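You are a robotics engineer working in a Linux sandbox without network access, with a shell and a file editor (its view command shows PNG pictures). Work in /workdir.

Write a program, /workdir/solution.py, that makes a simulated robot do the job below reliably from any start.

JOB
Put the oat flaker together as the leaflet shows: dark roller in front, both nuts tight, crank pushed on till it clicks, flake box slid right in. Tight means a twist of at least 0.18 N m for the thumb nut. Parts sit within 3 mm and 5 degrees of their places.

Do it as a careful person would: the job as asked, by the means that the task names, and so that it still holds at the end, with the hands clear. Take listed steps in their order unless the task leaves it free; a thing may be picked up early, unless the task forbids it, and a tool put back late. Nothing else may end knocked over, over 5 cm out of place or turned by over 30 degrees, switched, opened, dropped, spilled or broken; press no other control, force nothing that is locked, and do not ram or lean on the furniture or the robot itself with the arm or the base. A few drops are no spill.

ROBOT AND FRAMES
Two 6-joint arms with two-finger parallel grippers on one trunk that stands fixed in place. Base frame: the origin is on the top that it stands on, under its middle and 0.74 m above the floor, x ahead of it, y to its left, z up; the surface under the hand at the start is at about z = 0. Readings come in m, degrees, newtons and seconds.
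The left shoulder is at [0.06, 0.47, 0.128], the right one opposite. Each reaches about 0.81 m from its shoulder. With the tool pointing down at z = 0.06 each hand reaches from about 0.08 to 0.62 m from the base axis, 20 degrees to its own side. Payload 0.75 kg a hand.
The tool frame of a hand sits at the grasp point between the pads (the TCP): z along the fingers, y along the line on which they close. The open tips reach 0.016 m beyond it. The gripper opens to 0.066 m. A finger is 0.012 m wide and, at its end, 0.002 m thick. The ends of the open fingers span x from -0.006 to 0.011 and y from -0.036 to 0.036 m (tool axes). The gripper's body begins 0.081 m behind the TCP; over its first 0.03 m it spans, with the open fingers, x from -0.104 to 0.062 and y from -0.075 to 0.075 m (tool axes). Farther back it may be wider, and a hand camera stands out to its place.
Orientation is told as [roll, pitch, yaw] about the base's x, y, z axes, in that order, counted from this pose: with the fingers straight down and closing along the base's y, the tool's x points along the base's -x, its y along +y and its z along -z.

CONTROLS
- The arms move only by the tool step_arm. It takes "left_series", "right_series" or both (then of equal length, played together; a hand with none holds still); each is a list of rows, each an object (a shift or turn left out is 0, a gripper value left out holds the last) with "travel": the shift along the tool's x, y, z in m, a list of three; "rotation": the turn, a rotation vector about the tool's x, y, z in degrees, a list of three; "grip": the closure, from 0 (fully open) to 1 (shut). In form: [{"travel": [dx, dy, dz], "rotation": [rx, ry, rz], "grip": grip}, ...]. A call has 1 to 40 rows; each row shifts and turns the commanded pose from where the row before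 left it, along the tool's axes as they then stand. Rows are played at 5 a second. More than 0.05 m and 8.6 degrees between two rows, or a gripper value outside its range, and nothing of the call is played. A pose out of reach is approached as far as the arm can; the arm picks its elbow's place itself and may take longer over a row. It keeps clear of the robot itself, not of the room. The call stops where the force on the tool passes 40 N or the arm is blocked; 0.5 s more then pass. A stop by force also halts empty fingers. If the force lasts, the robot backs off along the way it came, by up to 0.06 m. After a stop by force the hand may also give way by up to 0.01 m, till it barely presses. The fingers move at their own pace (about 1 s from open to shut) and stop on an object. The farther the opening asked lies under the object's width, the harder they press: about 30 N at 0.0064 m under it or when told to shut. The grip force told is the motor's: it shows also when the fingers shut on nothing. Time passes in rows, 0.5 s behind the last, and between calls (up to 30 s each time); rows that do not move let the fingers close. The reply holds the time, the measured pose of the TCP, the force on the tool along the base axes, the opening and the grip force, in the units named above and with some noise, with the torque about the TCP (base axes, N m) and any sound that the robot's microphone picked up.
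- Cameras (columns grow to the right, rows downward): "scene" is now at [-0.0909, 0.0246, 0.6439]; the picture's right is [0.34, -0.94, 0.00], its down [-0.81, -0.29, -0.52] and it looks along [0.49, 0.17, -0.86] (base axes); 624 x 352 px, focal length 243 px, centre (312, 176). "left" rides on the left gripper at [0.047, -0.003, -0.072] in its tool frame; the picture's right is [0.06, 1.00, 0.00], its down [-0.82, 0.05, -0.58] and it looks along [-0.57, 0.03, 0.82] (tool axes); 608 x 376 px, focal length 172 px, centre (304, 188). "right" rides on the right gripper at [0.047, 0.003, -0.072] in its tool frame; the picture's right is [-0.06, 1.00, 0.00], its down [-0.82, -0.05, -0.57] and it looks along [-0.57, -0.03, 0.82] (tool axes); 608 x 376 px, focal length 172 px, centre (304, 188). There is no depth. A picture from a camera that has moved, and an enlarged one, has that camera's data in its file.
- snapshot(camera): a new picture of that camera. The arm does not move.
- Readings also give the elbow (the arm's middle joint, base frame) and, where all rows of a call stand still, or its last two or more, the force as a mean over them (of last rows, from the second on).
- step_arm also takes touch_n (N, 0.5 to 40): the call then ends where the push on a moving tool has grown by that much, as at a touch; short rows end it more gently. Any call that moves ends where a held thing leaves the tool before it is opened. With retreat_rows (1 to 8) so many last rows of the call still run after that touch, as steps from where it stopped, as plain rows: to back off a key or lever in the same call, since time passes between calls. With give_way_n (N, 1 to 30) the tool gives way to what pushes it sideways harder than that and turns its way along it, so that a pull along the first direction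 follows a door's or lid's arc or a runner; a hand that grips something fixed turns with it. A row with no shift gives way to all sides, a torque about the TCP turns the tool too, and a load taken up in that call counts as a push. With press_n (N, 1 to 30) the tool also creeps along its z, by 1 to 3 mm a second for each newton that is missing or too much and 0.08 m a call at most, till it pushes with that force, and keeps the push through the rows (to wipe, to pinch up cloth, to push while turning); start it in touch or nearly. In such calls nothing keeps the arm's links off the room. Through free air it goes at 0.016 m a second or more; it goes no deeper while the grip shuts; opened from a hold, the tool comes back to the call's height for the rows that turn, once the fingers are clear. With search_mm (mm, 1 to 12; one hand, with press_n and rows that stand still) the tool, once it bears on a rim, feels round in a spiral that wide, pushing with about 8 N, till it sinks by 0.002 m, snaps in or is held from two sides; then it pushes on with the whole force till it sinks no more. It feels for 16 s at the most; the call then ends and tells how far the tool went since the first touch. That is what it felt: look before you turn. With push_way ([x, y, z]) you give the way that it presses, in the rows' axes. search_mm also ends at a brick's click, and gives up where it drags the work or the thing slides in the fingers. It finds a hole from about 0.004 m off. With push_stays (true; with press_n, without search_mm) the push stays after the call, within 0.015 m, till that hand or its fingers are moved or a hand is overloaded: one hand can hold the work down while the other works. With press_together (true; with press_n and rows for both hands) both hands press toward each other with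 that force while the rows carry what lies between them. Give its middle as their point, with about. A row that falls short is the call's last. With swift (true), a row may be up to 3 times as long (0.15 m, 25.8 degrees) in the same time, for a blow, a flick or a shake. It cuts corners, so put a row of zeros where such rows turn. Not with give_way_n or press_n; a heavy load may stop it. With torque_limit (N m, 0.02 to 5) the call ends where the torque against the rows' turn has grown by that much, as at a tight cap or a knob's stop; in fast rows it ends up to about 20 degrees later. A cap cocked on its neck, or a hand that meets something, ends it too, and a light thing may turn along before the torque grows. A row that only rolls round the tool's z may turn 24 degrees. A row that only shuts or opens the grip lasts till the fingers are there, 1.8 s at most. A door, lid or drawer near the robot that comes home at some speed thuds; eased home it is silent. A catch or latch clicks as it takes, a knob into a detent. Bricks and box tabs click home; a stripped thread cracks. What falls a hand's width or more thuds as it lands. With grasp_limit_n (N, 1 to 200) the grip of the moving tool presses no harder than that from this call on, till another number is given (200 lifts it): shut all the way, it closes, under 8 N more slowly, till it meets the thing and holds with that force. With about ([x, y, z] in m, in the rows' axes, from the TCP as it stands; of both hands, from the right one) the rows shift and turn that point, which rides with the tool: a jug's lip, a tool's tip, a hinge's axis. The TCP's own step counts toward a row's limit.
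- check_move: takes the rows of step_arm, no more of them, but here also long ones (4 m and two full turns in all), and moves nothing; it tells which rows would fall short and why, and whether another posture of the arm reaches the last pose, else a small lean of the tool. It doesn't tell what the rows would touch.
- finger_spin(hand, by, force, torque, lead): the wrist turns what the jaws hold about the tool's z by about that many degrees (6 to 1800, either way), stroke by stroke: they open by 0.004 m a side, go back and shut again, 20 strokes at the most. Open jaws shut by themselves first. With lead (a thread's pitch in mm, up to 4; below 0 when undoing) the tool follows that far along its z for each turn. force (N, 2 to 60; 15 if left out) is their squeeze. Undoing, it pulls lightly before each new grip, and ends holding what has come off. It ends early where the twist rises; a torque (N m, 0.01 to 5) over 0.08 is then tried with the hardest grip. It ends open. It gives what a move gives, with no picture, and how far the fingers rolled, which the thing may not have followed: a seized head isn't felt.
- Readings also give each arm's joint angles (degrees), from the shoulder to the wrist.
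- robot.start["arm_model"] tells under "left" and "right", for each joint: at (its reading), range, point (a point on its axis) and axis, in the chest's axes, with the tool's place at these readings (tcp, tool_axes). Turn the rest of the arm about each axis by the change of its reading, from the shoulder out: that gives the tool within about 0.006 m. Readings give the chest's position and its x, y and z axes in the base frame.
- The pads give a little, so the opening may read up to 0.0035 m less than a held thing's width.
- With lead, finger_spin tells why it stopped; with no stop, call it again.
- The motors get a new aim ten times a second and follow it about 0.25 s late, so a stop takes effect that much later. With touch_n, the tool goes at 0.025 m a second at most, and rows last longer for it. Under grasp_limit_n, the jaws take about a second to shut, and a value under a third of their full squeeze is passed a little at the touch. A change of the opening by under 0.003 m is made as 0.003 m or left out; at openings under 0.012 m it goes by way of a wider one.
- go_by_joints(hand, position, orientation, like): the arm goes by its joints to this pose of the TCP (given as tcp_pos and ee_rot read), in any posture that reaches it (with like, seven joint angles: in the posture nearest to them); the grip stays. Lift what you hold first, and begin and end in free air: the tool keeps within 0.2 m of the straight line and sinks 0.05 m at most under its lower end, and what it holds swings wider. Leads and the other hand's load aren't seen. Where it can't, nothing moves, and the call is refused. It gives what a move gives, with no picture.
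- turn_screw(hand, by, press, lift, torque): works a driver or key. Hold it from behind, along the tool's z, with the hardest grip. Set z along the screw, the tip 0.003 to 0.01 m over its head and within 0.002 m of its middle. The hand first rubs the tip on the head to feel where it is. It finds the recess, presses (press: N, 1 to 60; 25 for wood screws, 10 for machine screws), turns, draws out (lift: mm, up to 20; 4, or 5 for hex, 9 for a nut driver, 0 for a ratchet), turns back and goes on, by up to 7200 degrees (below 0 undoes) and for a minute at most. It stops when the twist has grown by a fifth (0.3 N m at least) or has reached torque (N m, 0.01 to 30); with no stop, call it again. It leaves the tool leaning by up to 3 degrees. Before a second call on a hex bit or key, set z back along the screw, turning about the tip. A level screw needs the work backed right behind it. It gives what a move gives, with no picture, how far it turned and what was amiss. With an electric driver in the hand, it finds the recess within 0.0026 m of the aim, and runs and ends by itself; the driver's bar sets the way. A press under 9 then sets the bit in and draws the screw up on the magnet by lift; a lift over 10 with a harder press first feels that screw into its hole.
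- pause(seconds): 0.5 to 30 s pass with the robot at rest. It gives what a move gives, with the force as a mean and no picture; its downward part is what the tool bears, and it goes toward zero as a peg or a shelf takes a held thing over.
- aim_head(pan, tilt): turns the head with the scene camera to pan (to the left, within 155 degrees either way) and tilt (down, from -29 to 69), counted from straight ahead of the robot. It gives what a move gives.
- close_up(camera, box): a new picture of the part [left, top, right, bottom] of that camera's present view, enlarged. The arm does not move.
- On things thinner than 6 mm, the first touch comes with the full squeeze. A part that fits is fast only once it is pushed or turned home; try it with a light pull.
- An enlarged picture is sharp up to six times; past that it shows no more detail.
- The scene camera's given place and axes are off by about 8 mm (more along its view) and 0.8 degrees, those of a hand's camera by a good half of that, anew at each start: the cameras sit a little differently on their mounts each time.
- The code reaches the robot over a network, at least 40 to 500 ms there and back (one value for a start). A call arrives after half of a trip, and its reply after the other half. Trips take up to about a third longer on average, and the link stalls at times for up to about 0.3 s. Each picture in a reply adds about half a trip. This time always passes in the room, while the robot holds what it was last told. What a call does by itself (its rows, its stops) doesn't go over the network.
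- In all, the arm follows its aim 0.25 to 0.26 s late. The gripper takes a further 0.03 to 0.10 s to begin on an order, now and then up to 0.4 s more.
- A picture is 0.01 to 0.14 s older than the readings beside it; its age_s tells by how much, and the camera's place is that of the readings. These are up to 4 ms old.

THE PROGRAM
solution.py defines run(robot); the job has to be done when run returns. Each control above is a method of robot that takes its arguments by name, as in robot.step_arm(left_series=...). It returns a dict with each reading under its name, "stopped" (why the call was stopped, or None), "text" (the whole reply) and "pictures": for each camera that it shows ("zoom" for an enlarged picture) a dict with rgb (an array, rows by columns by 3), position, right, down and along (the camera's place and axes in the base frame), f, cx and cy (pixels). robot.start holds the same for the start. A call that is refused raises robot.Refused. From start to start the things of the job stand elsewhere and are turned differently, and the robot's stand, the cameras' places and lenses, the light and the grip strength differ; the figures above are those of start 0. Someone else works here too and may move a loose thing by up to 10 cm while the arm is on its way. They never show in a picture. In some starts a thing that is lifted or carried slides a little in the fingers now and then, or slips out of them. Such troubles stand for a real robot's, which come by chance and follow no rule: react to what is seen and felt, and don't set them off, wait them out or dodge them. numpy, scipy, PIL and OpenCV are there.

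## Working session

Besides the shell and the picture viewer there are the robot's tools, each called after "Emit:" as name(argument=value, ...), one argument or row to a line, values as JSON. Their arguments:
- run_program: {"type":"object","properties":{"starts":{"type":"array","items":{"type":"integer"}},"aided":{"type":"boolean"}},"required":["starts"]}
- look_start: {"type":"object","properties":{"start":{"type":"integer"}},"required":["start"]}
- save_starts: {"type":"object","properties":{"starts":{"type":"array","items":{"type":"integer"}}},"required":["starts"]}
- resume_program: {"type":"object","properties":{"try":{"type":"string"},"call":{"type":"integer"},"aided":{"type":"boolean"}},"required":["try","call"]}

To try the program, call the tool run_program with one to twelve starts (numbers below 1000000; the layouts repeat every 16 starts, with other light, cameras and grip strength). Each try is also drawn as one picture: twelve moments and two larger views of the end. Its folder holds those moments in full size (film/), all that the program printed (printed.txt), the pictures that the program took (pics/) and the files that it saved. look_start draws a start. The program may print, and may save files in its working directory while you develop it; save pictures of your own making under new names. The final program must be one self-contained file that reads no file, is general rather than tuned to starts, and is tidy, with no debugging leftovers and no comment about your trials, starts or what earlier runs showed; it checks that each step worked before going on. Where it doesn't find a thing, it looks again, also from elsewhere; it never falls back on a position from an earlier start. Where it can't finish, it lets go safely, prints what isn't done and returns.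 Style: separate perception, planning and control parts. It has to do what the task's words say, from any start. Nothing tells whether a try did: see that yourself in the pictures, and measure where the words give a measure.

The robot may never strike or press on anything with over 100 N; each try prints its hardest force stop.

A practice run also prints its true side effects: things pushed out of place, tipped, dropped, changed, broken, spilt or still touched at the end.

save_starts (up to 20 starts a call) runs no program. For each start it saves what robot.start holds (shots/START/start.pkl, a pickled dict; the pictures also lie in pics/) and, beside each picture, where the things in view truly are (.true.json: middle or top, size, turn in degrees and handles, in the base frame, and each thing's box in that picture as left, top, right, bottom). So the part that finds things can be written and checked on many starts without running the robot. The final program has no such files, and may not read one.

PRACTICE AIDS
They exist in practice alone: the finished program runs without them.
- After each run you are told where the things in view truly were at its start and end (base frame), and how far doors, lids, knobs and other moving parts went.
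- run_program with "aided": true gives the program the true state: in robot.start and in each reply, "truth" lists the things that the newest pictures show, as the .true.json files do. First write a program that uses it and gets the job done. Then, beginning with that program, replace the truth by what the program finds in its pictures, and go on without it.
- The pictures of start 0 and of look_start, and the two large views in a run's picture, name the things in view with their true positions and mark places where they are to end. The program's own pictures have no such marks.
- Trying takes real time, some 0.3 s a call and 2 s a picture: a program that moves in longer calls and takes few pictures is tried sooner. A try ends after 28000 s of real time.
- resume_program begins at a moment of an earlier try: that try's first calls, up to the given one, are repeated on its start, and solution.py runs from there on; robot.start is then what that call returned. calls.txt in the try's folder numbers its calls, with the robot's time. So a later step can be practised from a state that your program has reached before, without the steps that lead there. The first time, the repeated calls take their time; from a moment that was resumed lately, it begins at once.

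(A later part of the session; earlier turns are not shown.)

```bash
cd /workdir && cat src/60_grasps.py
```

```text
# ======================================================================================
# Planning: which hand takes a part, and how
# ======================================================================================

RELAY_COST = 4


def leaning_grasps(contact, closing, width, depth, leans, cost=0.0, approach=-Z, final=True):
    """Grasps round the contact point, which lies depth beyond the TCP, that lean about the closing axis."""
    grasps = []
    for axis, lean in itertools.product((closing, -closing), leans):
        axes = np.c_[np.cross(axis, approach), axis, approach]
        tool = pose(np.array(contact) * MM, axes) @ spin(Y, lean) @ shift(-PAD_X, 0, -depth)
        grasps.append(Grasp(tool, width, cost + abs(lean) / 15, final))
    return grasps


def tilts_about(height):
    return [(0.8 * abs(angle), shift(z=height) @ spin(X, angle) @ shift(z=-height)) for angle in (10, -10, 18, -18)]


class Grasp:
    """The tool's pose in the part's frame, and the part's width between the fingers.

    A grasp that is not final only serves to move the part on the table."""

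    def __init__(self, tool, width, cost, final=True):
        self.tool, self.width, self.cost, self.final = tool, width, cost, final
        self.wide = min(width + 22, FULL_OPENING)
        self.loose = min(width + 8, FULL_OPENING)


class Fitting:
    """How a part goes in. Seats are poses in the body's frame; twins are turns that leave the part as it looks.

    The part comes from the direction way, is lined up over runway mm, first meets the body entry mm off its seat,
    where it has play mm to either side, and is let go at release mm. Tilts are turns that the closing fingers may
    give it, where it lies too far off for a square grasp."""

    def __init__(self, grasps, twins, seats, entry, release, play, way=Z, tilts=()):
        self.grasps, self.twins, self.seats, self.tilts = grasps, twins, seats, list(tilts)
        self.entry, self.release, self.play, self.way, self.runway = entry, release, play, way, 22

    def off(self, body, seat, mm):
        """The part's pose in the room, mm short of the seat."""
        return body @ pose(self.way * mm * MM) @ seat

    def tools(self, body, seat, grasp):
        """The poses that the tool goes through at the seat."""
        return [self.off(body, seat, mm) @ grasp.tool for mm in (self.release, self.entry, self.entry + self.runway + 2)]


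class NutFitting(Fitting):
    """A nut is set on its stud and then turned by the last joint alone, in strokes to either side."""

    def __init__(self, x):
        turns = [(0, spin(Z, angle)) for angle in range(0, 360, 15)]
        leans = range(-36, 37, 4)
        grasps = leaning_grasps((0, 0, 9), Y, 24.5, 10.5, leans)[:len(leans)]
        for grasp in grasps:
            grasp.cost = 4 * grasp.cost + 10 * max(0, grasp.cost - 1.6)
        for height, depth, leans in ((9, 12, (-50, -44, 44, 50)), (7.8, 13, (-140, -134, 134, 140))):
            grasps += leaning_grasps((0, 0, height), Y, 24.5, depth, leans, cost=4, final=False)[:len(leans)]
        seats = [(0, shift(x, 0, NUT_SEAT) @ T) for _, T in turns]
        super().__init__(grasps, turns, seats, STUD_TOP - NUT_SEAT, 6, 0.7)

    @staticmethod
    def stroke(grasp):
        """Degrees to either side; a leaning tool tilts the pads on the nut as it turns."""
        return float(np.clip(6.5 / max(norm(grasp.tool[:2, 2]), 0.01), 14, 23))

    def tools(self, body, seat, grasp):
        lowest_tool = self.off(body, seat, 0) @ grasp.tool
        return super().tools(body, seat, grasp) + [lowest_tool @ spin(Z, side * self.stroke(grasp)) for side in (1, -1)]


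class BoxFitting(Fitting):
    """The box is started into its channel by depth mm. Where the robot's mast is in the way, its tail is swung to one
    side (+1 or -1) at first. Until it is set down, it is held over the mast's foot. The hand then takes hold farther
    back and moves it on, twice."""

    LIFT, STROKE = 24, 29

    def __init__(self, grasps, depth, side):
        super().__init__(grasps, [(0, np.eye(4))], [(0, BOX_SEAT)], CHANNEL + 5 * abs(side), CHANNEL - depth, 1.2, -X,
                         tilts_about(34))
        self.side, self.runway = side, 14

    def lying(self, body, seat, mm):
        depth = CHANNEL - mm
        yaw = self.side * np.interp(depth, (-25, 0, 20, 60), (18, 11, 6, 0))
        pivot = shift(-max(depth, 0) / 2)
        return super().off(body, seat, mm) @ pivot @ spin(Z, yaw) @ inv(pivot)

    def off(self, body, seat, mm):
        return pose(self.LIFT * MM * Z) @ self.lying(body, seat, mm)

    def places(self, body, seat):
        way = np.linspace(self.release, self.entry + self.runway, 5)
        return [self.lying(body, seat, self.release)] + [self.off(body, seat, mm) for mm in way]

    def strokes(self, body, seat, grasp):
        """The tool's poses at the start and at the end of each stroke."""
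        return [[self.lying(body, seat, self.release - self.STROKE * done) @ shift(-self.STROKE * count) @ grasp.tool
                 for done in (count - 1, count)] for count in (1, 2)]

    def tools(self, body, seat, grasp):
        return [T @ grasp.tool for T in self.places(body, seat)] + sum(self.strokes(body, seat, grasp), [])


def box_fittings():
    """Ways to start the box, each with its cost."""
    grasps = [grasp for x in (-78, -84)
              for grasp in leaning_grasps((x, 0, 30), Y, 58, 10, range(-32, 33, 4), (-78 - x) / 10)]
    return [((50 - depth) / 10 + abs(side), BoxFitting(grasps, depth, side))
            for depth in (50, 40, 30, 22) for side in (0, 1, -1)]


@functools.lru_cache(maxsize=None)
def box_touches():
    """Ways in which the fingers can bear on the box's front, one on each side of the knob."""
    grasps, tips = [], make_fingertips(36).points
    for aside, down, roll in itertools.product((0, -12, 12), range(30, 91, 5), (0, 180)):
        tool = shift(z=16) @ spin(Z, aside) @ spin(Y, 90 + down) @ spin(Z, roll) @ shift(-PAD_X, 0, -FINGER_TIP)
        points = apply(tool, tips) / MM
        ahead = points[points[:, 2] < 43.5, 0].max()
        grasps.append(Grasp(shift(-150 - ahead) @ tool, 28, abs(aside) / 5 + abs(down - 50) / 25))
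    return grasps


class Pushing(Fitting):
    """The fingers come up to a part that lies at the pose start in the body's frame, and follow it to its seat."""

    def __init__(self, grasps, start, seat):
        super().__init__(grasps, [], [(0, seat)], (seat - start)[0, 3] / MM, 0, 0, -X)
        self.start = start

    def off(self, body, seat, mm):
        part = np.clip(mm / max(self.entry, 1), 0, 1)
        return body @ pose(self.way * (mm - part * self.entry) * MM) @ nudge(seat, gap(seat, self.start) * part)

    def tools(self, body, seat, grasp):
        tools = [self.off(body, seat, mm) @ grasp.tool for mm in np.linspace(-3, self.entry + 10, 4)]
        return tools + [self.approach(tools[-1])]

    @staticmethod
    def approach(tool):
        return pose(0.02 * Z) @ tool @ shift(z=-15)


def roller_fitting(x, release, ends):
    rolls = [(abs(angle) / 10, spin(Z, end) @ spin(Y, angle)) for angle in (0, -15, 15, -30, 30) for end in ends]
    grasps = leaning_grasps((0, 0, 0), X, 36, 8, range(-20, 21, 5))
    return Fitting(grasps, rolls, [(cost, shift(x, 0, AXLE_Z) @ roll) for cost, roll in rolls[:3 * len(ends)]],
                   WALL_TOP - AXLE_Z + 18, release, 1.2)


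def keeper_fitting(walls):
    halves = [(0, np.eye(4)), (0, spin(Z, 180))]
    grasps = leaning_grasps((0, 0, 43), Y, 16, 10, range(-40, 41, 10))
    grasps += leaning_grasps((0, 0, 42), X, 60, 11, (0, -10, 10, -20, 20, -30, 30, -45, 45, -60, 60), cost=3)
    for x in (-20, 20):
        grasps += leaning_grasps((x, 0, 44), Y, 16, 12, range(-60, 61, 15), cost=3, final=False)
    grasps += leaning_grasps((0, 0, 15), X, 47, 11, (-135, -120, -105, -90, 90, 105, 120, 135), final=False)
    seats = [(0, shift(0, y, WALL_TOP - 37) @ half) for y in walls for _, half in halves]
    return Fitting(grasps, halves, seats, 37, 0, 1.2, tilts=tilts_about(43))


def hopper_fitting():
    halves = [(0, np.eye(4)), (0, spin(Z, 180))]
    return Fitting(leaning_grasps((0, 0, 42), Y, 56, 9, range(-30, 31, 10)), halves,
                   [(0, shift(z=BLOCK_TOP) @ half) for _, half in halves], STUD_TOP - BLOCK_TOP, 0, 0.8,
                   tilts=tilts_about(46))


def crank_fitting():
    """The hand's camera sees best how the hub is tilted from behind it."""
    grasps = []
    for side in (Z, -Z):
        for grasp in leaning_grasps((0, -6.5, 0), X, 19.6, 10, range(-35, 36, 5), approach=side):
            grasp.cost += 8 * (grasp.tool[1, 0] > 0)
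            grasps.append(grasp)
        grasps += leaning_grasps((62, -44, 0), X, 20.2, 10, range(-30, 31, 15), cost=4, approach=side, final=False)
    seats = [(abs(roll) / 10, shift(-SLOT_X, -CRANK_SEAT, AXLE_Z) @ spin(Y, half + roll))
             for half in (0, 180) for roll in (0, -20, 20)]
    return Fitting(grasps, [(0, np.eye(4))], seats, SHAFT_END - CRANK_SEAT, 0, 0.7, -Y)


def crank_pushing():
    """Shut fingertips on the back of the crank's hub."""
    grasps = leaning_grasps((0, -28, 0), X, 0, FINGER_TIP, range(-40, 41, 10), approach=Y)
    for grasp in grasps:
        grasp.tool = grasp.tool @ shift(x=-4.5 * np.sign(grasp.tool[1, 0]))
        grasp.cost = abs(grasp.tool[2, 2] + 0.45) * 5 + (grasp.tool[2, 0] < 0)
    seats = [(abs(roll) / 10, shift(-SLOT_X, -CRANK_SEAT, AXLE_Z) @ spin(Y, roll)) for roll in (0, -20, 20)]
    return Fitting(grasps, [(0, np.eye(4))], seats, SHAFT_END - CRANK_SEAT, -3, 0.7, -Y)


def probing(way, count):
    """Offsets across the direction way at which to try a part: none at first, then on a widening spiral."""
    across = np.linalg.svd(way[None])[2][1:]
    return [0.6 * MM * np.sqrt(i) * np.array([np.cos(2.4 * i), np.sin(2.4 * i)]) @ across for i in range(count)]


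def from_above(tool):
    """Whether the tool's pose is one in which it can work on the table."""
    return tool[2, 2] < -0.4 and abs(tool[2, 1]) < 0.55


def backed(tool, mm):
    """The tool drawn back from a grasp: as nearly upwards as the fingers allow."""
    closing = tool[:3, 1]
    return pose(unit(Z - closing * closing[2]) * mm * MM) @ tool


class Plan:
    """Take the part with this arm and grasp, as its twin and with the tilt; bring it to the seat or else to a spot."""

    def __init__(self, cost, arm, grasp, turns=(None, None), seat=None, spot=None):
        self.cost, self.arm, self.grasp, self.seat, self.spot = cost, arm, grasp, seat, spot
        self.twin, self.tilt = turns


class Planner:
    """Weighs the ways of bringing one part to its seat."""

    def __init__(self, arms, thing, fitting, body, obstacles):
        self.arms, self.thing, self.fitting, self.body, self.obstacles = arms, thing, fitting, body, obstacles

    def strain(self, arm, tools):
        """A cost for working near the limits of the arm."""
        postures = [arm.gauge.joints(tool) for tool in tools]
        if any(q is None for q in postures):
            return np.inf
        slack = min(arm.linkage.slack(q) for q in postures)
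        return np.inf if slack < 0.5 else max(0, 6 - slack) / 2

    def crowding(self, arm, tools, opening):
        """A cost for working close to other things, or to where the robot, by its own readings, lets no hand go."""
        hands, postures = [hand_at(tool, opening) for tool in tools], [arm.gauge.joints(tool) for tool in tools]
        least = min(room(hands, self.obstacles), arm_room(arm.gauge, postures[0], self.obstacles),
                    min(apply(tool, HOUSING)[:, 2].min() for tool in tools),
                    room([hand_at(arm.linkage.forward(q), opening) for q in postures], [(KEEP_OUT, np.eye(4))]) + 3 * MM)
        if least < -2 * MM or lowest(hands) < -MM:
            return np.inf
        return max(0, 12 - least / MM) / 3 + 2 * max(0, 3 - least / MM)

    def misgiving(self, arm, tool):
        """A cost for doing again what has failed with this part."""
        unlike = [norm(gap(tool, other) / spread(40, 15)) for failed, other in self.thing.failures if failed is arm]
        return 5 * np.exp(-np.square(unlike)).sum()

    def cheapest(self, arm, options, opening):
        """(cost, key) of the best of the options, which are (cost, key, the tool's poses)."""
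        options = sorted(((cost + self.strain(arm, tools) + self.misgiving(arm, tools[0]), index, key, tools)
                          for index, (cost, key, tools) in enumerate(options)), key=lambda option: option[:2])
        best = (np.inf, None)
        for cost, _, key, tools in options:
            if cost >= best[0]:
                break
            best = min(best, (cost + self.crowding(arm, tools, opening), key), key=lambda option: option[0])
        return best

    def taking(self, arm, grasp, T, tilts=()):
        """(cost, (twin, tilt)) for taking the part from the pose T, or for putting it there."""
        options = []
        for (cost, twin), (more, tilt) in itertools.product(self.fitting.twins, [(0, np.eye(4)), *tilts]):
            tool = T @ twin @ tilt @ grasp.tool
            if from_above(tool):
                options.append((cost + more, (twin, tilt), [tool, backed(tool, 25), backed(tool, 55)]))
        cost, turns = self.cheapest(arm, options, grasp.wide)
        return cost, turns or (None, None)

    def seating(self, arm, grasp):
        """(cost, seat) for putting the part in."""
        options = [(cost, seat, self.fitting.tools(self.body, seat, grasp)) for cost, seat in self.fitting.seats
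                   if grasp.final and (seat @ grasp.tool)[2, 2] < 0]
        return self.cheapest(arm, options, grasp.loose)

    def best_seating(self, bound=np.inf):
        """The best plan, if any costs less than bound, for a hand that need not take the part from anywhere."""
        best = Plan(bound, None, None)
        for grasp, arm in itertools.product(sorted(self.fitting.grasps, key=lambda grasp: grasp.cost), self.arms):
            if grasp.cost < best.cost:
                cost, seat = self.seating(arm, grasp)
                best = min(best, Plan(grasp.cost + cost, arm, grasp, seat=seat), key=lambda plan: plan.cost)
        return best if best.arm else None

    def at_seat(self):
        """The plan for working on a part that is already at its seat."""
        plan = self.best_seating()
        if plan is None:
            raise Trouble(f"no hand can get at the {self.thing.name}")
        return plan

    def plan(self):
        takings, seatings, plans = [], [], []
        grasps = [grasp for grasp in self.fitting.grasps
                  if room([hand_at(grasp.tool, grasp.wide)], [(self.thing.shape, np.eye(4))]) > MM]
        for arm, grasp in itertools.product(self.arms, grasps):
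            take, turns = self.taking(arm, grasp, self.thing.pose, self.fitting.tilts if grasp.tool[1, 1] ** 2 > 0.9 else ())
            put, seat = self.seating(arm, grasp)
            takings.append(Plan(grasp.cost / 4 + take, arm, grasp, turns))
            seatings.append(Plan(grasp.cost + put, arm, grasp, turns, seat))
            plans.append(Plan(grasp.cost + take + put, arm, grasp, turns, seat))
        takings, seatings, plans = ([plan for plan in sorted(group, key=lambda plan: plan.cost) if plan.cost < np.inf]
                                    for group in (takings, seatings, plans))
        if not takings or not seatings:
            raise Trouble(f"no hand can {'put in' if takings else 'take'} the {self.thing.name}")
        upright = self.thing.rests[0]
        if not plans or plans[0].cost > seatings[0].cost + RELAY_COST + 2:
            plans = sorted(plans[:1] + self.relays(takings, seatings, upright), key=lambda plan: plan.cost)
        righting = [Plan(grasp.cost, takings[0].arm, grasp) for grasp in sorted(grasps, key=lambda grasp: grasp.cost)
                    if self.suits(grasp, upright)]
        for rest in self.thing.falls:
            plans = plans or self.relays(takings, righting, rest)
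        if not plans:
            raise Trouble(f"there is no room to pass the {self.thing.name} on")
        return plans[0]

    def suits(self, grasp, rest):
        return any(from_above(rest @ twin @ grasp.tool) for _, twin in self.fitting.twins)

    def spots(self, arms, rest, period):
        """Poses for the part on free parts of the table, those first that the arms reach best."""
        places = np.array([(x, y, 0) for x in np.arange(0.08, 0.55, 0.025) for y in np.arange(-0.4, 0.41, 0.025)])
        far = np.max([np.abs(np.linalg.norm(places - arm.linkage.shoulder, axis=1) - 0.38) for arm in arms], axis=0)
        centred = lying(self.thing.shape, rest @ pose(-self.thing.shape.middle))
        for place in places[np.argsort(far)]:
            for yaw in np.arange(0, period, 30):
                T = pose(place) @ spin(Z, yaw) @ centred
                if room([(self.thing.shape, T)], self.obstacles) > 0.02:
                    yield T

    def relays(self, takings, onwards, rest):
        """Plans that set the part down in the way rest, where one of the plans onwards can take it well."""
        takings, onwards = ([plan for plan in plans if self.suits(plan.grasp, rest)][:16] for plans in (takings, onwards))
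        if not takings or not onwards:
            return []
        found, best, period = [], np.inf, self.thing.period if rest is self.thing.rests[0] else 360
        for tried, T in enumerate(self.spots([takings[0].arm, onwards[0].arm], rest, period)):
            onward = np.inf
            for plan in onwards:
                if plan.cost < min(onward, best - takings[0].cost - RELAY_COST):
                    onward = min(onward, plan.cost + self.taking(plan.arm, plan.grasp, T)[0])
            for plan in takings:
                if onward + plan.cost + RELAY_COST < best:
                    cost, (twin, _) = self.taking(plan.arm, plan.grasp, T)
                    cost += onward + plan.cost + RELAY_COST
                    if cost < best:
                        best, found = cost, [Plan(cost, plan.arm, plan.grasp, (plan.twin, plan.tilt), spot=T @ twin)]
            if best < onwards[0].cost + takings[0].cost + RELAY_COST + 0.5 + tried / 15 or tried > 400:
                break
        return found

    def refuge(self, arm):
        """Where the arm can set down the part that it holds: if it can, on the table where the part came from."""
        thing, grasp = self.thing, inv(arm.hold)
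        origins = [thing.pose] if lowest([(thing.shape, thing.pose)]) < 0.015 else []
        others = [self.spots([arm], rest, 360) for rest in thing.rests + thing.falls if from_above(rest @ grasp)]
        for T in itertools.chain(origins, *others):
            tools = [T @ grasp, backed(T @ grasp, 55)]
            if self.strain(arm, tools) < np.inf and self.crowding(arm, tools, arm.opening + 10) < 12:
                return T
        raise Trouble(f"there is no room to set the {thing.name} down")


def choose_box_fitting(arms, thing, body, obstacles):
    """The way to start the box that leaves it and the hand the most room."""
    best, least = None, np.inf
    for cost, fitting in box_fittings():
        places = [(BOX, T) for T in fitting.places(body, fitting.seats[0][1])]
        clear = room(places, [obstacle for obstacle in obstacles if obstacle[0] is not BODY]) / MM
        cost += max(0, 18 - clear) / 3 + 2 * max(0, 5 - clear)
        plan = Planner(arms, thing, fitting, body, obstacles).best_seating(least - cost)
        if plan:
            best, least = fitting, cost + plan.cost
    if best is None:
        raise Trouble("there is no room to start the box")
    return best


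def choose_box_push(arms, thing, body, obstacles):
    """(fitting, plan) for pushing the box home, or only part of the way if no one posture of the hand does well."""
    start, best, least = inv(body) @ thing.pose, None, np.inf
    for cost, part in ((0, 1), (3, 0.7), (4, 0.5), (6, 0.25)):
        fitting = Pushing(box_touches(), start, nudge(start, gap(start, BOX_SEAT) * part))
        plan = Planner(arms, thing, fitting, body, obstacles).best_seating(least - cost)
        if plan and (part == 1 or fitting.entry > 15):
            best, least = (fitting, plan), cost + plan.cost
    if best is None:
        raise Trouble("no hand can push the box")
    return best
```

```bash
cd /workdir && cat src/80_bench.py
```

```text
# ======================================================================================
# Control: keeping track of what is where
# ======================================================================================

class Watch:
    """The cameras, and what they have told of the things and of the arms. A viewer is an arm, or None for the head."""

    def __init__(self, robot):
        self.robot = robot
        self.arms = [Arm(robot, side) for side in HANDS]
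        self.things = make_things()
        self.body = self.things["body"]
        self.head_fix, self.wide, self.trying = np.eye(4), None, None

    def obstacles(self, *without):
        held = [arm.held for arm in self.arms]
        feet = [apply(arm.gauge.foot, arm.linkage.shoulder) - arm.linkage.shoulder for arm in self.arms]
        things = [thing for thing in self.things.values() if thing not in without and thing not in held]
        return [(STAND, pose(np.mean(feet, axis=0)))] + [(t.shape, t.pose) for t in things if t.pose is not None]

    def screens(self, viewer, *without):
        """Everything that may hide something else from the viewer."""
        screens = [(shape, T, 5 * MM if shape is STAND else 0.5 * MM) for shape, T in self.obstacles(*without)]
        for arm in self.arms:
            screens.append((make_hand(round(arm.opening), arm is not viewer), arm.tool(), 1.5 * MM))
            if arm.held and arm.held not in without:
                screens.append((arm.held.shape, arm.tool() @ arm.hold, 2 * MM))
        return screens

    def picture(self, viewer, box=None):
        if viewer is not None:
            return viewer.picture(box)
        if box is None:
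            picture = self.wide = Picture(self.robot.snapshot(camera="scene")["pictures"]["scene"])
        else:
            picture = Picture(self.robot.close_up(camera="scene", box=box)["pictures"]["zoom"], tint=self.wide.tint)
        picture.camera = self.head_fix @ picture.camera
        return picture

    def closer(self, viewer, wide, point, radius):
        """An enlarged picture of a ball round the point in the viewer's wide picture."""
        size = np.array([wide.width, wide.height])
        half = size * np.clip(radius / wide.pixel_size(point) / wide.height, 1 / 12, 1 / 2)
        middle = np.clip(wide.project(point), half, size - half)
        return self.picture(viewer, [int(edge) for edge in np.r_[middle - half, middle + half]])

    # ---------------------------------------------------------------- finding things

    def find_body(self):
        """Find the body, and correct the head camera's pose by it."""
        self.head_fix, self.body.pose = np.eye(4), None
        wide, screens = self.picture(None), self.screens(None)
        seed = broadest_patch(wide, "wood", 0.07, 0.12, screens)
        picture = self.closer(None, wide, seed, 0.19)
        doubt = spread(25, 4) * [1, 1, 0.5, 0.25, 0.25, 1]
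        fit = fit_standing(picture, BODY, seed, pose(seed * [1, 1, 0]), doubt, screens)
        if fit.support < 0.75:
            raise Trouble("the body is not to be seen")
        picture = self.closer(None, wide, apply(fit.pose, BODY.middle), 0.13)
        fit = fit_shape([picture], BODY, fit.pose, spread(5, 1), screens, (3, 2, 1.5, 1, 1))
        self.head_fix = levelling(wide.camera, fit.pose)
        self.body.pose, self.body.seated = self.head_fix @ fit.pose, True
        say("body", where(self.body.pose), "%.2f" % fit.support)  # dev

    def find_leaflet(self, wide):
        leaflet, screens = self.things["leaflet"], self.screens(None)
        seed = broadest_patch(wide, "white", leaflet.mark[2], 0.25, screens)
        fit = fit_standing(wide, LEAFLET, seed, pose(seed - leaflet.mark), spread(20, 5) * FLAT, screens)
        say("leaflet", where(fit.pose), "%.2f" % fit.support)  # dev
        if fit.support > 0.4:
            leaflet.pose = fit.pose

    def rests(self, thing, place):
        """The ways in which the thing may lie at the place; a roller lies higher on its rest than on the table."""
        board = self.things["roller rest"].pose
        if not thing.rolls:
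            return thing.rests + (thing.falls if thing.clues else [])
        above = board is None or REST.distance(apply(inv(board), [place * [1, 1, 0]]))[0] < 0
        return thing.rests[:1] if above else thing.rests[1:]

    def search(self, thing, viewer, wide):
        """Look for a loose thing in the viewer's wide picture; gives whether it was found."""
        screens, results = self.screens(viewer, thing), [(0, None)]
        for seed in seeds(wide, thing, screens):
            picture = self.closer(viewer, wide, seed, 0.75 * thing.reach())
            for rest in self.rests(thing, seed):
                results.append(recognise(picture, thing, rest, seed, screens))
                if results[-1][0] > CONVINCING + 0.3 and not thing.clues:
                    break
            if max(score for score, _ in results) > CONVINCING + 0.1:
                break
        score, T = max(results, key=lambda result: result[0])
        say("search", thing.name, np.round([r[0] for r in results[1:]], 2), None if T is None else where(T))  # dev
        thing.pose = T if score > CONVINCING else None
        return thing.pose is not None

    def loose(self):
        """The things that should be lying on the table."""
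        held = [arm.held for arm in self.arms]
        return [thing for thing in self.things.values() if not (thing.seated or thing.fixture or thing in held)]

    def refresh(self):
        """Look with the head for whatever is no longer where it was."""
        wide, gone = self.picture(None), []
        for thing in self.loose():
            if thing.pose is not None and not still_there(wide, thing, self.screens(None, thing)):
                say("gone", thing.name)  # dev
                gone.append((thing, thing.pose))
                thing.pose = None
        for thing, before in gone:
            if not self.search(thing, None, wide):
                thing.pose = before

    # ---------------------------------------------------------------- measuring

    def sight(self, arm):
        """Take a picture with the hand's camera and set the arm's gauge by the body and the hopper on it."""
        picture, hopper = arm.picture(), self.things["hopper"]
        for anchor, play in [(self.body, spread(0.05, 0.02))] + [(hopper, spread(0.5, 0.2))] * hopper.seated:
            shape, T, screens = anchor.shape, anchor.pose, self.screens(arm, anchor)
            doubt = arm.gauge.doubt(arm.q, T[:3, 3])
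            fit = track(picture, shape, T, doubt, screens)
            if fit.support < 0.8 and fit.count > 100 and np.trace(doubt[3:, 3:]) > DEG ** 2:
                fit = catch(picture, shape, T, screens)
            good = fit.support > 0.75 and fit.count > 40
            say("  sight", anchor.name, fmt(carry(T[:3, 3], arm.tool()[:3, 3]) @ gap(fit.pose, T)), "%.2f %d" % (fit.support, fit.count), "" if good else "BAD", level=1)  # dev
            if good:
                arm.gauge.learn(arm.q, T[:3, 3], gap(fit.pose, T), fit.covariance() + np.diag(play ** 2))
                picture.camera = arm.tool() @ arm.mount
            keep(picture, [(shape, T)], screens, again=True)  # dev
        return picture

    def oversee(self, arm):
        """Set the arm's gauge by where the head camera sees the thing that it holds."""
        shape, T, screens = arm.held.shape, arm.tool() @ arm.hold, self.screens(None, arm.held)
        picture = self.closer(None, self.wide, apply(T, shape.middle), shape.radius)
        fit = track(picture, shape, T, arm.gauge.doubt(arm.q, T[:3, 3]), screens)
        say("  oversee", fmt(gap(T, fit.pose)), "%.2f %d" % (fit.support, fit.count))  # dev
        keep(picture, [(shape, fit.pose), (BODY, self.body.pose)], screens + [(shape, fit.pose, 0)])  # dev
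        if fit.support > 0.7 and fit.count > 100:
            arm.gauge.learn(arm.q, T[:3, 3], gap(T, fit.pose), fit.covariance())

    def fits(self, arm, picture, thing, guess, doubts):
        """Fits of a thing in the hand's picture, one for each covariance in doubts; a nut takes an enlarged picture."""
        screens = self.screens(arm, thing)
        fits = [track(picture, thing.shape, guess, doubt, screens) for doubt in doubts]
        if thing.shape is NUT:
            start = max(fits, key=lambda fit: fit.support).pose
            picture = self.closer(arm, picture, apply(start, NUT.middle), 1.4 * NUT.radius)
            fits = [track_nut(picture, guess, doubt, screens, start) for doubt in doubts]
        keep(picture, [(thing.shape, max(fits, key=lambda fit: fit.support).pose)], screens, again=True)  # dev
        return fits

    def spot(self, arm, thing):
        """Set a lying thing's pose by the hand's picture of it."""
        picture, screens, place = arm.picture(), self.screens(arm, thing), thing.pose[:3, 3]
        play = np.diag((ON_TABLE + spread([0, 0, 2], 0) * thing.rolls) ** 2)
        fit, = self.fits(arm, picture, thing, thing.pose, [arm.gauge.doubt(arm.q, place) + play / 4])
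        score = fit.support * colour_match(picture, thing.shape, fit.pose, screens)[0]
        say("  spot", thing.name, fmt(gap(thing.pose, fit.pose)), "%.2f %.2f %d" % (score, fit.support, fit.count), level=1)  # dev
        if score < (0.1 if fit.support > 0.85 else CONVINCING):
            thing.lose(place)
            raise Mishap(f"the {thing.name} is no longer where it was")
        before = arm.tool()
        arm.gauge.learn(arm.q, place, gap(fit.pose, thing.pose), fit.covariance() + play)
        thing.pose = arm.tool() @ inv(before) @ fit.pose

    def check_hold(self, arm, picture):
        """Set where the held thing sits in the fingers: close to where it was taken, unless it has plainly slid."""
        thing, tool = arm.held, arm.tool()
        taken = tool @ arm.taken
        rate = carry(tool[:3, 3], taken[:3, 3]) @ turned(tool)
        doubts = [rate @ np.diag((size * [1, 0.4, 1, 0.6, 1, 0.6]) ** 2) @ rate.T for size in (spread(1, 1), spread(3, 3))]
        fit, slid = self.fits(arm, picture, thing, taken, doubts)
        say("  hold", thing.name, *["%s %.2f" % (fmt(np.linalg.solve(rate, gap(taken, f.pose))), f.support) for f in (fit, slid)], "%d w %.1f" % (fit.count, arm.opening), level=1)  # dev
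        if slid.support > fit.support + 0.08:
            fit = slid
        if fit.support < 0.4:
            raise Trouble(f"the {thing.name} is not where it was in the fingers")
        arm.hold = inv(tool) @ fit.pose
        if np.any(np.abs(np.linalg.solve(rate, gap(taken, fit.pose))) > spread(1.5, 2)):
            arm.taken = arm.hold

    def examine(self, arm, thing, doubt):
        """The pose in which a part on the body is seen, near the one that it should have."""
        picture, screens = self.sight(arm), self.screens(arm, thing)
        fit, = self.fits(arm, picture, thing, thing.pose, [np.diag(doubt ** 2)])
        agreement, share = colour_match(picture, thing.shape, fit.pose, screens)
        say("examine", thing.name, fmt(gap(thing.pose, fit.pose)), "%.2f %d col %.2f %.2f" % (fit.support, fit.count, agreement, share))  # dev
        if fit.support < 0.45 or agreement < 0.2:
            thing.lose(thing.pose[:3, 3])
            raise Trouble(f"the {thing.name} is not where it was put")
        return fit.pose

    def nut_height(self, arm, thing):
        """How many mm a nut on its stud is above its seat."""
        doubt = np.diag((spread(0.3, 0.7) * [1, 1, 10, 1, 1, 1]) ** 2)
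        fit, = self.fits(arm, self.sight(arm), thing, thing.pose, [doubt])
        error = gap(thing.pose, fit.pose)
        say("  nut", fmt(error), "%.2f %d" % (fit.support, fit.count), "h %.2f" % ((inv(self.body.pose) @ fit.pose)[2, 3] / MM - NUT_SEAT))  # dev
        if fit.support < 0.4 or norm(error[:2]) > 3 * MM:
            thing.lose(thing.pose[:3, 3])
            raise Trouble(f"the {thing.name} is not on its stud")
        thing.pose = pose(error[2] * Z) @ thing.pose
        return (inv(self.body.pose) @ thing.pose)[2, 3] / MM - NUT_SEAT


# ======================================================================================
# Control: moving the arms and the things about
# ======================================================================================

class Bench(Watch):

    def router(self, arm, opening=0):
        others = [hand_at(other.tool(), other.opening) for other in self.arms if other is not arm]
        return Router(arm.gauge, max(arm.opening, opening), arm.load(), self.obstacles() + others)

    def planner(self, thing, fitting):
        return Planner(self.arms, thing, fitting, self.body.pose, self.obstacles(thing))

    def travel(self, arm, goal, opening=None):
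        """Take the arm through the air to the posture goal."""
        postures, tightness = self.router(arm, opening or 0).way(arm.q, goal)
        say("   way", len(postures), "tight %.2f" % tightness) if tightness > 0.2 else None  # dev
        if arm.follow(postures[1:], 0.035 - 0.025 * tightness, opening):
            raise Trouble(f"the {arm.side} arm was stopped on its way")

    def park(self, arm):
        if norm(arm.q - arm.parking) > 8 * DEG:
            self.travel(arm, arm.parking)

    def take_over(self, arm):
        """Make room for this arm, and let its gauge learn it from a few views of the body if it has not yet."""
        for other in self.arms:
            if other is not arm:
                self.park(other)
        if not arm.calibrated:
            for view in ((0, 35, 200), (-60, 10, 150), (60, 10, 150)):
                if self.face(arm, apply(self.body.pose, [0, 0, 0.11]), *view):
                    self.sight(arm)
            arm.calibrated = True

    def face(self, arm, point, yaw, lean, distance):
        """Point the hand at the point, leaning more where it has to; gives whether it could."""
        away, router = arm.linkage.shoulder - point, self.router(arm, FULL_OPENING)
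        for more in range(0, 50, 5):
            frame = pose(point) @ spin(Z, np.arctan2(away[1], away[0]) / DEG) @ spin(Y, lean + more)
            q = arm.gauge.joints(frame @ spin(Z, yaw) @ spin(X, 180) @ shift(z=-distance))
            if q is not None and arm.linkage.slack(q) > 3 and router.room(q) > 0.035:
                self.travel(arm, q, FULL_OPENING)
                return True
        return False

    def nearest_arm(self, point):
        return min(self.arms, key=lambda arm: norm(point - arm.linkage.shoulder))

    def look_round(self, point, distance):
        """Look for all that is missing with the hand that is nearest to the point."""
        arm = self.nearest_arm(point)
        self.take_over(arm)
        if self.face(arm, point, 0, 0, distance):
            wide = self.sight(arm)
            for thing in self.loose():
                if thing.pose is None:
                    self.search(thing, arm, wide)

    def locate(self, thing):
        """Find a thing with the head, or else with the hands, first near where it was last and behind the body."""
        for arm in self.arms:
            self.park(arm)
        self.search(thing, None, self.picture(None))
        hidden = [apply(self.body.pose, [0.17, y, 0]) for y in (0.07, -0.07)]
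        grid = [np.array([x, y, 0]) for x in (0.14, 0.36, 0.55) for y in (0.14, -0.14, 0.38, -0.38)]
        for point in thing.clues + hidden + grid:
            if thing.pose is None:
                self.look_round(point, 230)
        if thing.pose is None:
            thing.lose(hidden[0])
            raise Mishap(f"the {thing.name} is nowhere to be seen")
        if thing.clues and thing.falls:
            rough, thing.pose = thing.pose, None
            self.look_round(apply(rough, thing.shape.middle), 75)
            thing.pose = rough if thing.pose is None else thing.pose

    def reclaim(self, thing, places):
        """Look for a part that was lost by the body at these places on it; gives whether it is there."""
        point = apply(places[0], thing.shape.middle)
        if thing.pose is not None or not thing.clues or norm((thing.clues[0] - point)[:2]) > 0.16:
            return False
        arm = self.nearest_arm(point)
        self.take_over(arm)
        if self.face(arm, point, 0, 10, 110):
            picture, screens = self.sight(arm), self.screens(arm, thing)
            fits = [self.fits(arm, picture, thing, T, [np.diag(spread(4, 3) ** 2)])[0] for T in places]
            fit = max(fits, key=lambda fit: fit.support * colour_match(picture, thing.shape, fit.pose, screens)[0])
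            say("reclaim", thing.name, fmt(gap(places[0], fit.pose)), "%.2f %d" % (fit.support, fit.count), colour_match(picture, thing.shape, fit.pose, screens))  # dev
            if fit.support > 0.65 and colour_match(picture, thing.shape, fit.pose, screens)[0] > 0.3:
                thing.pose = fit.pose
        return thing.pose is not None

    def pick(self, thing, plan):
        """Take the thing as planned and lift it."""
        arm, grasp = plan.arm, plan.grasp
        thing.pose = thing.pose @ plan.twin

        def target():
            return thing.pose @ plan.tilt @ grasp.tool

        self.trying = (thing, arm, target())
        self.travel(arm, arm.posture(backed(target(), 55)), grasp.wide)
        self.spot(arm, thing)
        arm.glide(backed(target(), 55), backed(target(), 30))
        self.spot(arm, thing)
        tolerance = spread([1.2, 1.2, 1.8], [2, 2, 1.2])
        for patience in (1, 1.3, 1.8, 2.5):
            arm.glide(backed(target(), 30), target())
            self.spot(arm, thing)
            error = arm.error(target(), apply(target(), np.array([PAD_X, 0, 10]) * MM))
            say("  at grasp", fmt(error), level=1)  # dev
            if np.all(np.abs(error) < tolerance * patience):
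                break
        else:
            raise Trouble(f"the fingers do not get round the {thing.name}")
        planned = inv(grasp.tool)
        hold = inv(arm.tool()) @ target() @ planned
        arm.grip(0)
        say("  closed %.1f of %.1f" % (arm.opening, grasp.width))  # dev
        if not -5 < arm.opening - grasp.width < 3:
            arm.grip(grasp.wide)
            raise Trouble(f"the fingers missed the {thing.name}")
        arm.held = thing
        arm.hold = arm.taken = nudge(planned, gap(planned, hold) * [1, 0, 1, 0, 1, 0])
        arm.withdraw(45, Z)
        self.check_hold(arm, arm.picture())

    def put_down(self, arm, spot, opening):
        """Set the held thing down at the pose spot."""
        thing = arm.held
        self.trying = (thing, arm, spot @ inv(arm.hold))
        self.travel(arm, arm.posture(pose(0.035 * Z) @ spot @ inv(arm.hold)))
        with contextlib.suppress(Trouble):
            self.check_hold(arm, self.sight(arm))
        arm.glide(*(pose(height * Z) @ spot @ inv(arm.hold) for height in (0.035, -0.003)), free=False)
        say("  put down", fmt(gap(spot, arm.tool() @ arm.hold)), arm.wrench)  # dev
        thing.pose = nudge(spot, gap(spot, arm.tool() @ arm.hold) * [1, 1, 0, 0, 0, 1])
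        arm.release(opening)
        arm.withdraw(55)
        self.spot(arm, thing)

    def fetch(self, thing, fitting):
        """Get the thing into the hand that is to put it in."""
        self.refresh()
        if thing.pose is None:
            self.locate(thing)
        for _ in range(4):
            plan = self.planner(thing, fitting).plan()
            say("PLAN", thing.name, plan.arm.side, "%.1f" % plan.cost, "direct" if plan.spot is None else where(plan.spot), "lean %.0f tilt %.0f" % (np.arccos(-plan.grasp.tool[2, 2]) / DEG, norm(rotvec(plan.tilt)) / DEG))  # dev
            self.take_over(plan.arm)
            self.pick(thing, plan)
            if plan.spot is None:
                return plan
            self.put_down(plan.arm, plan.spot, plan.grasp.wide)
        raise Trouble(f"the {thing.name} cannot be brought into the right hand")
```

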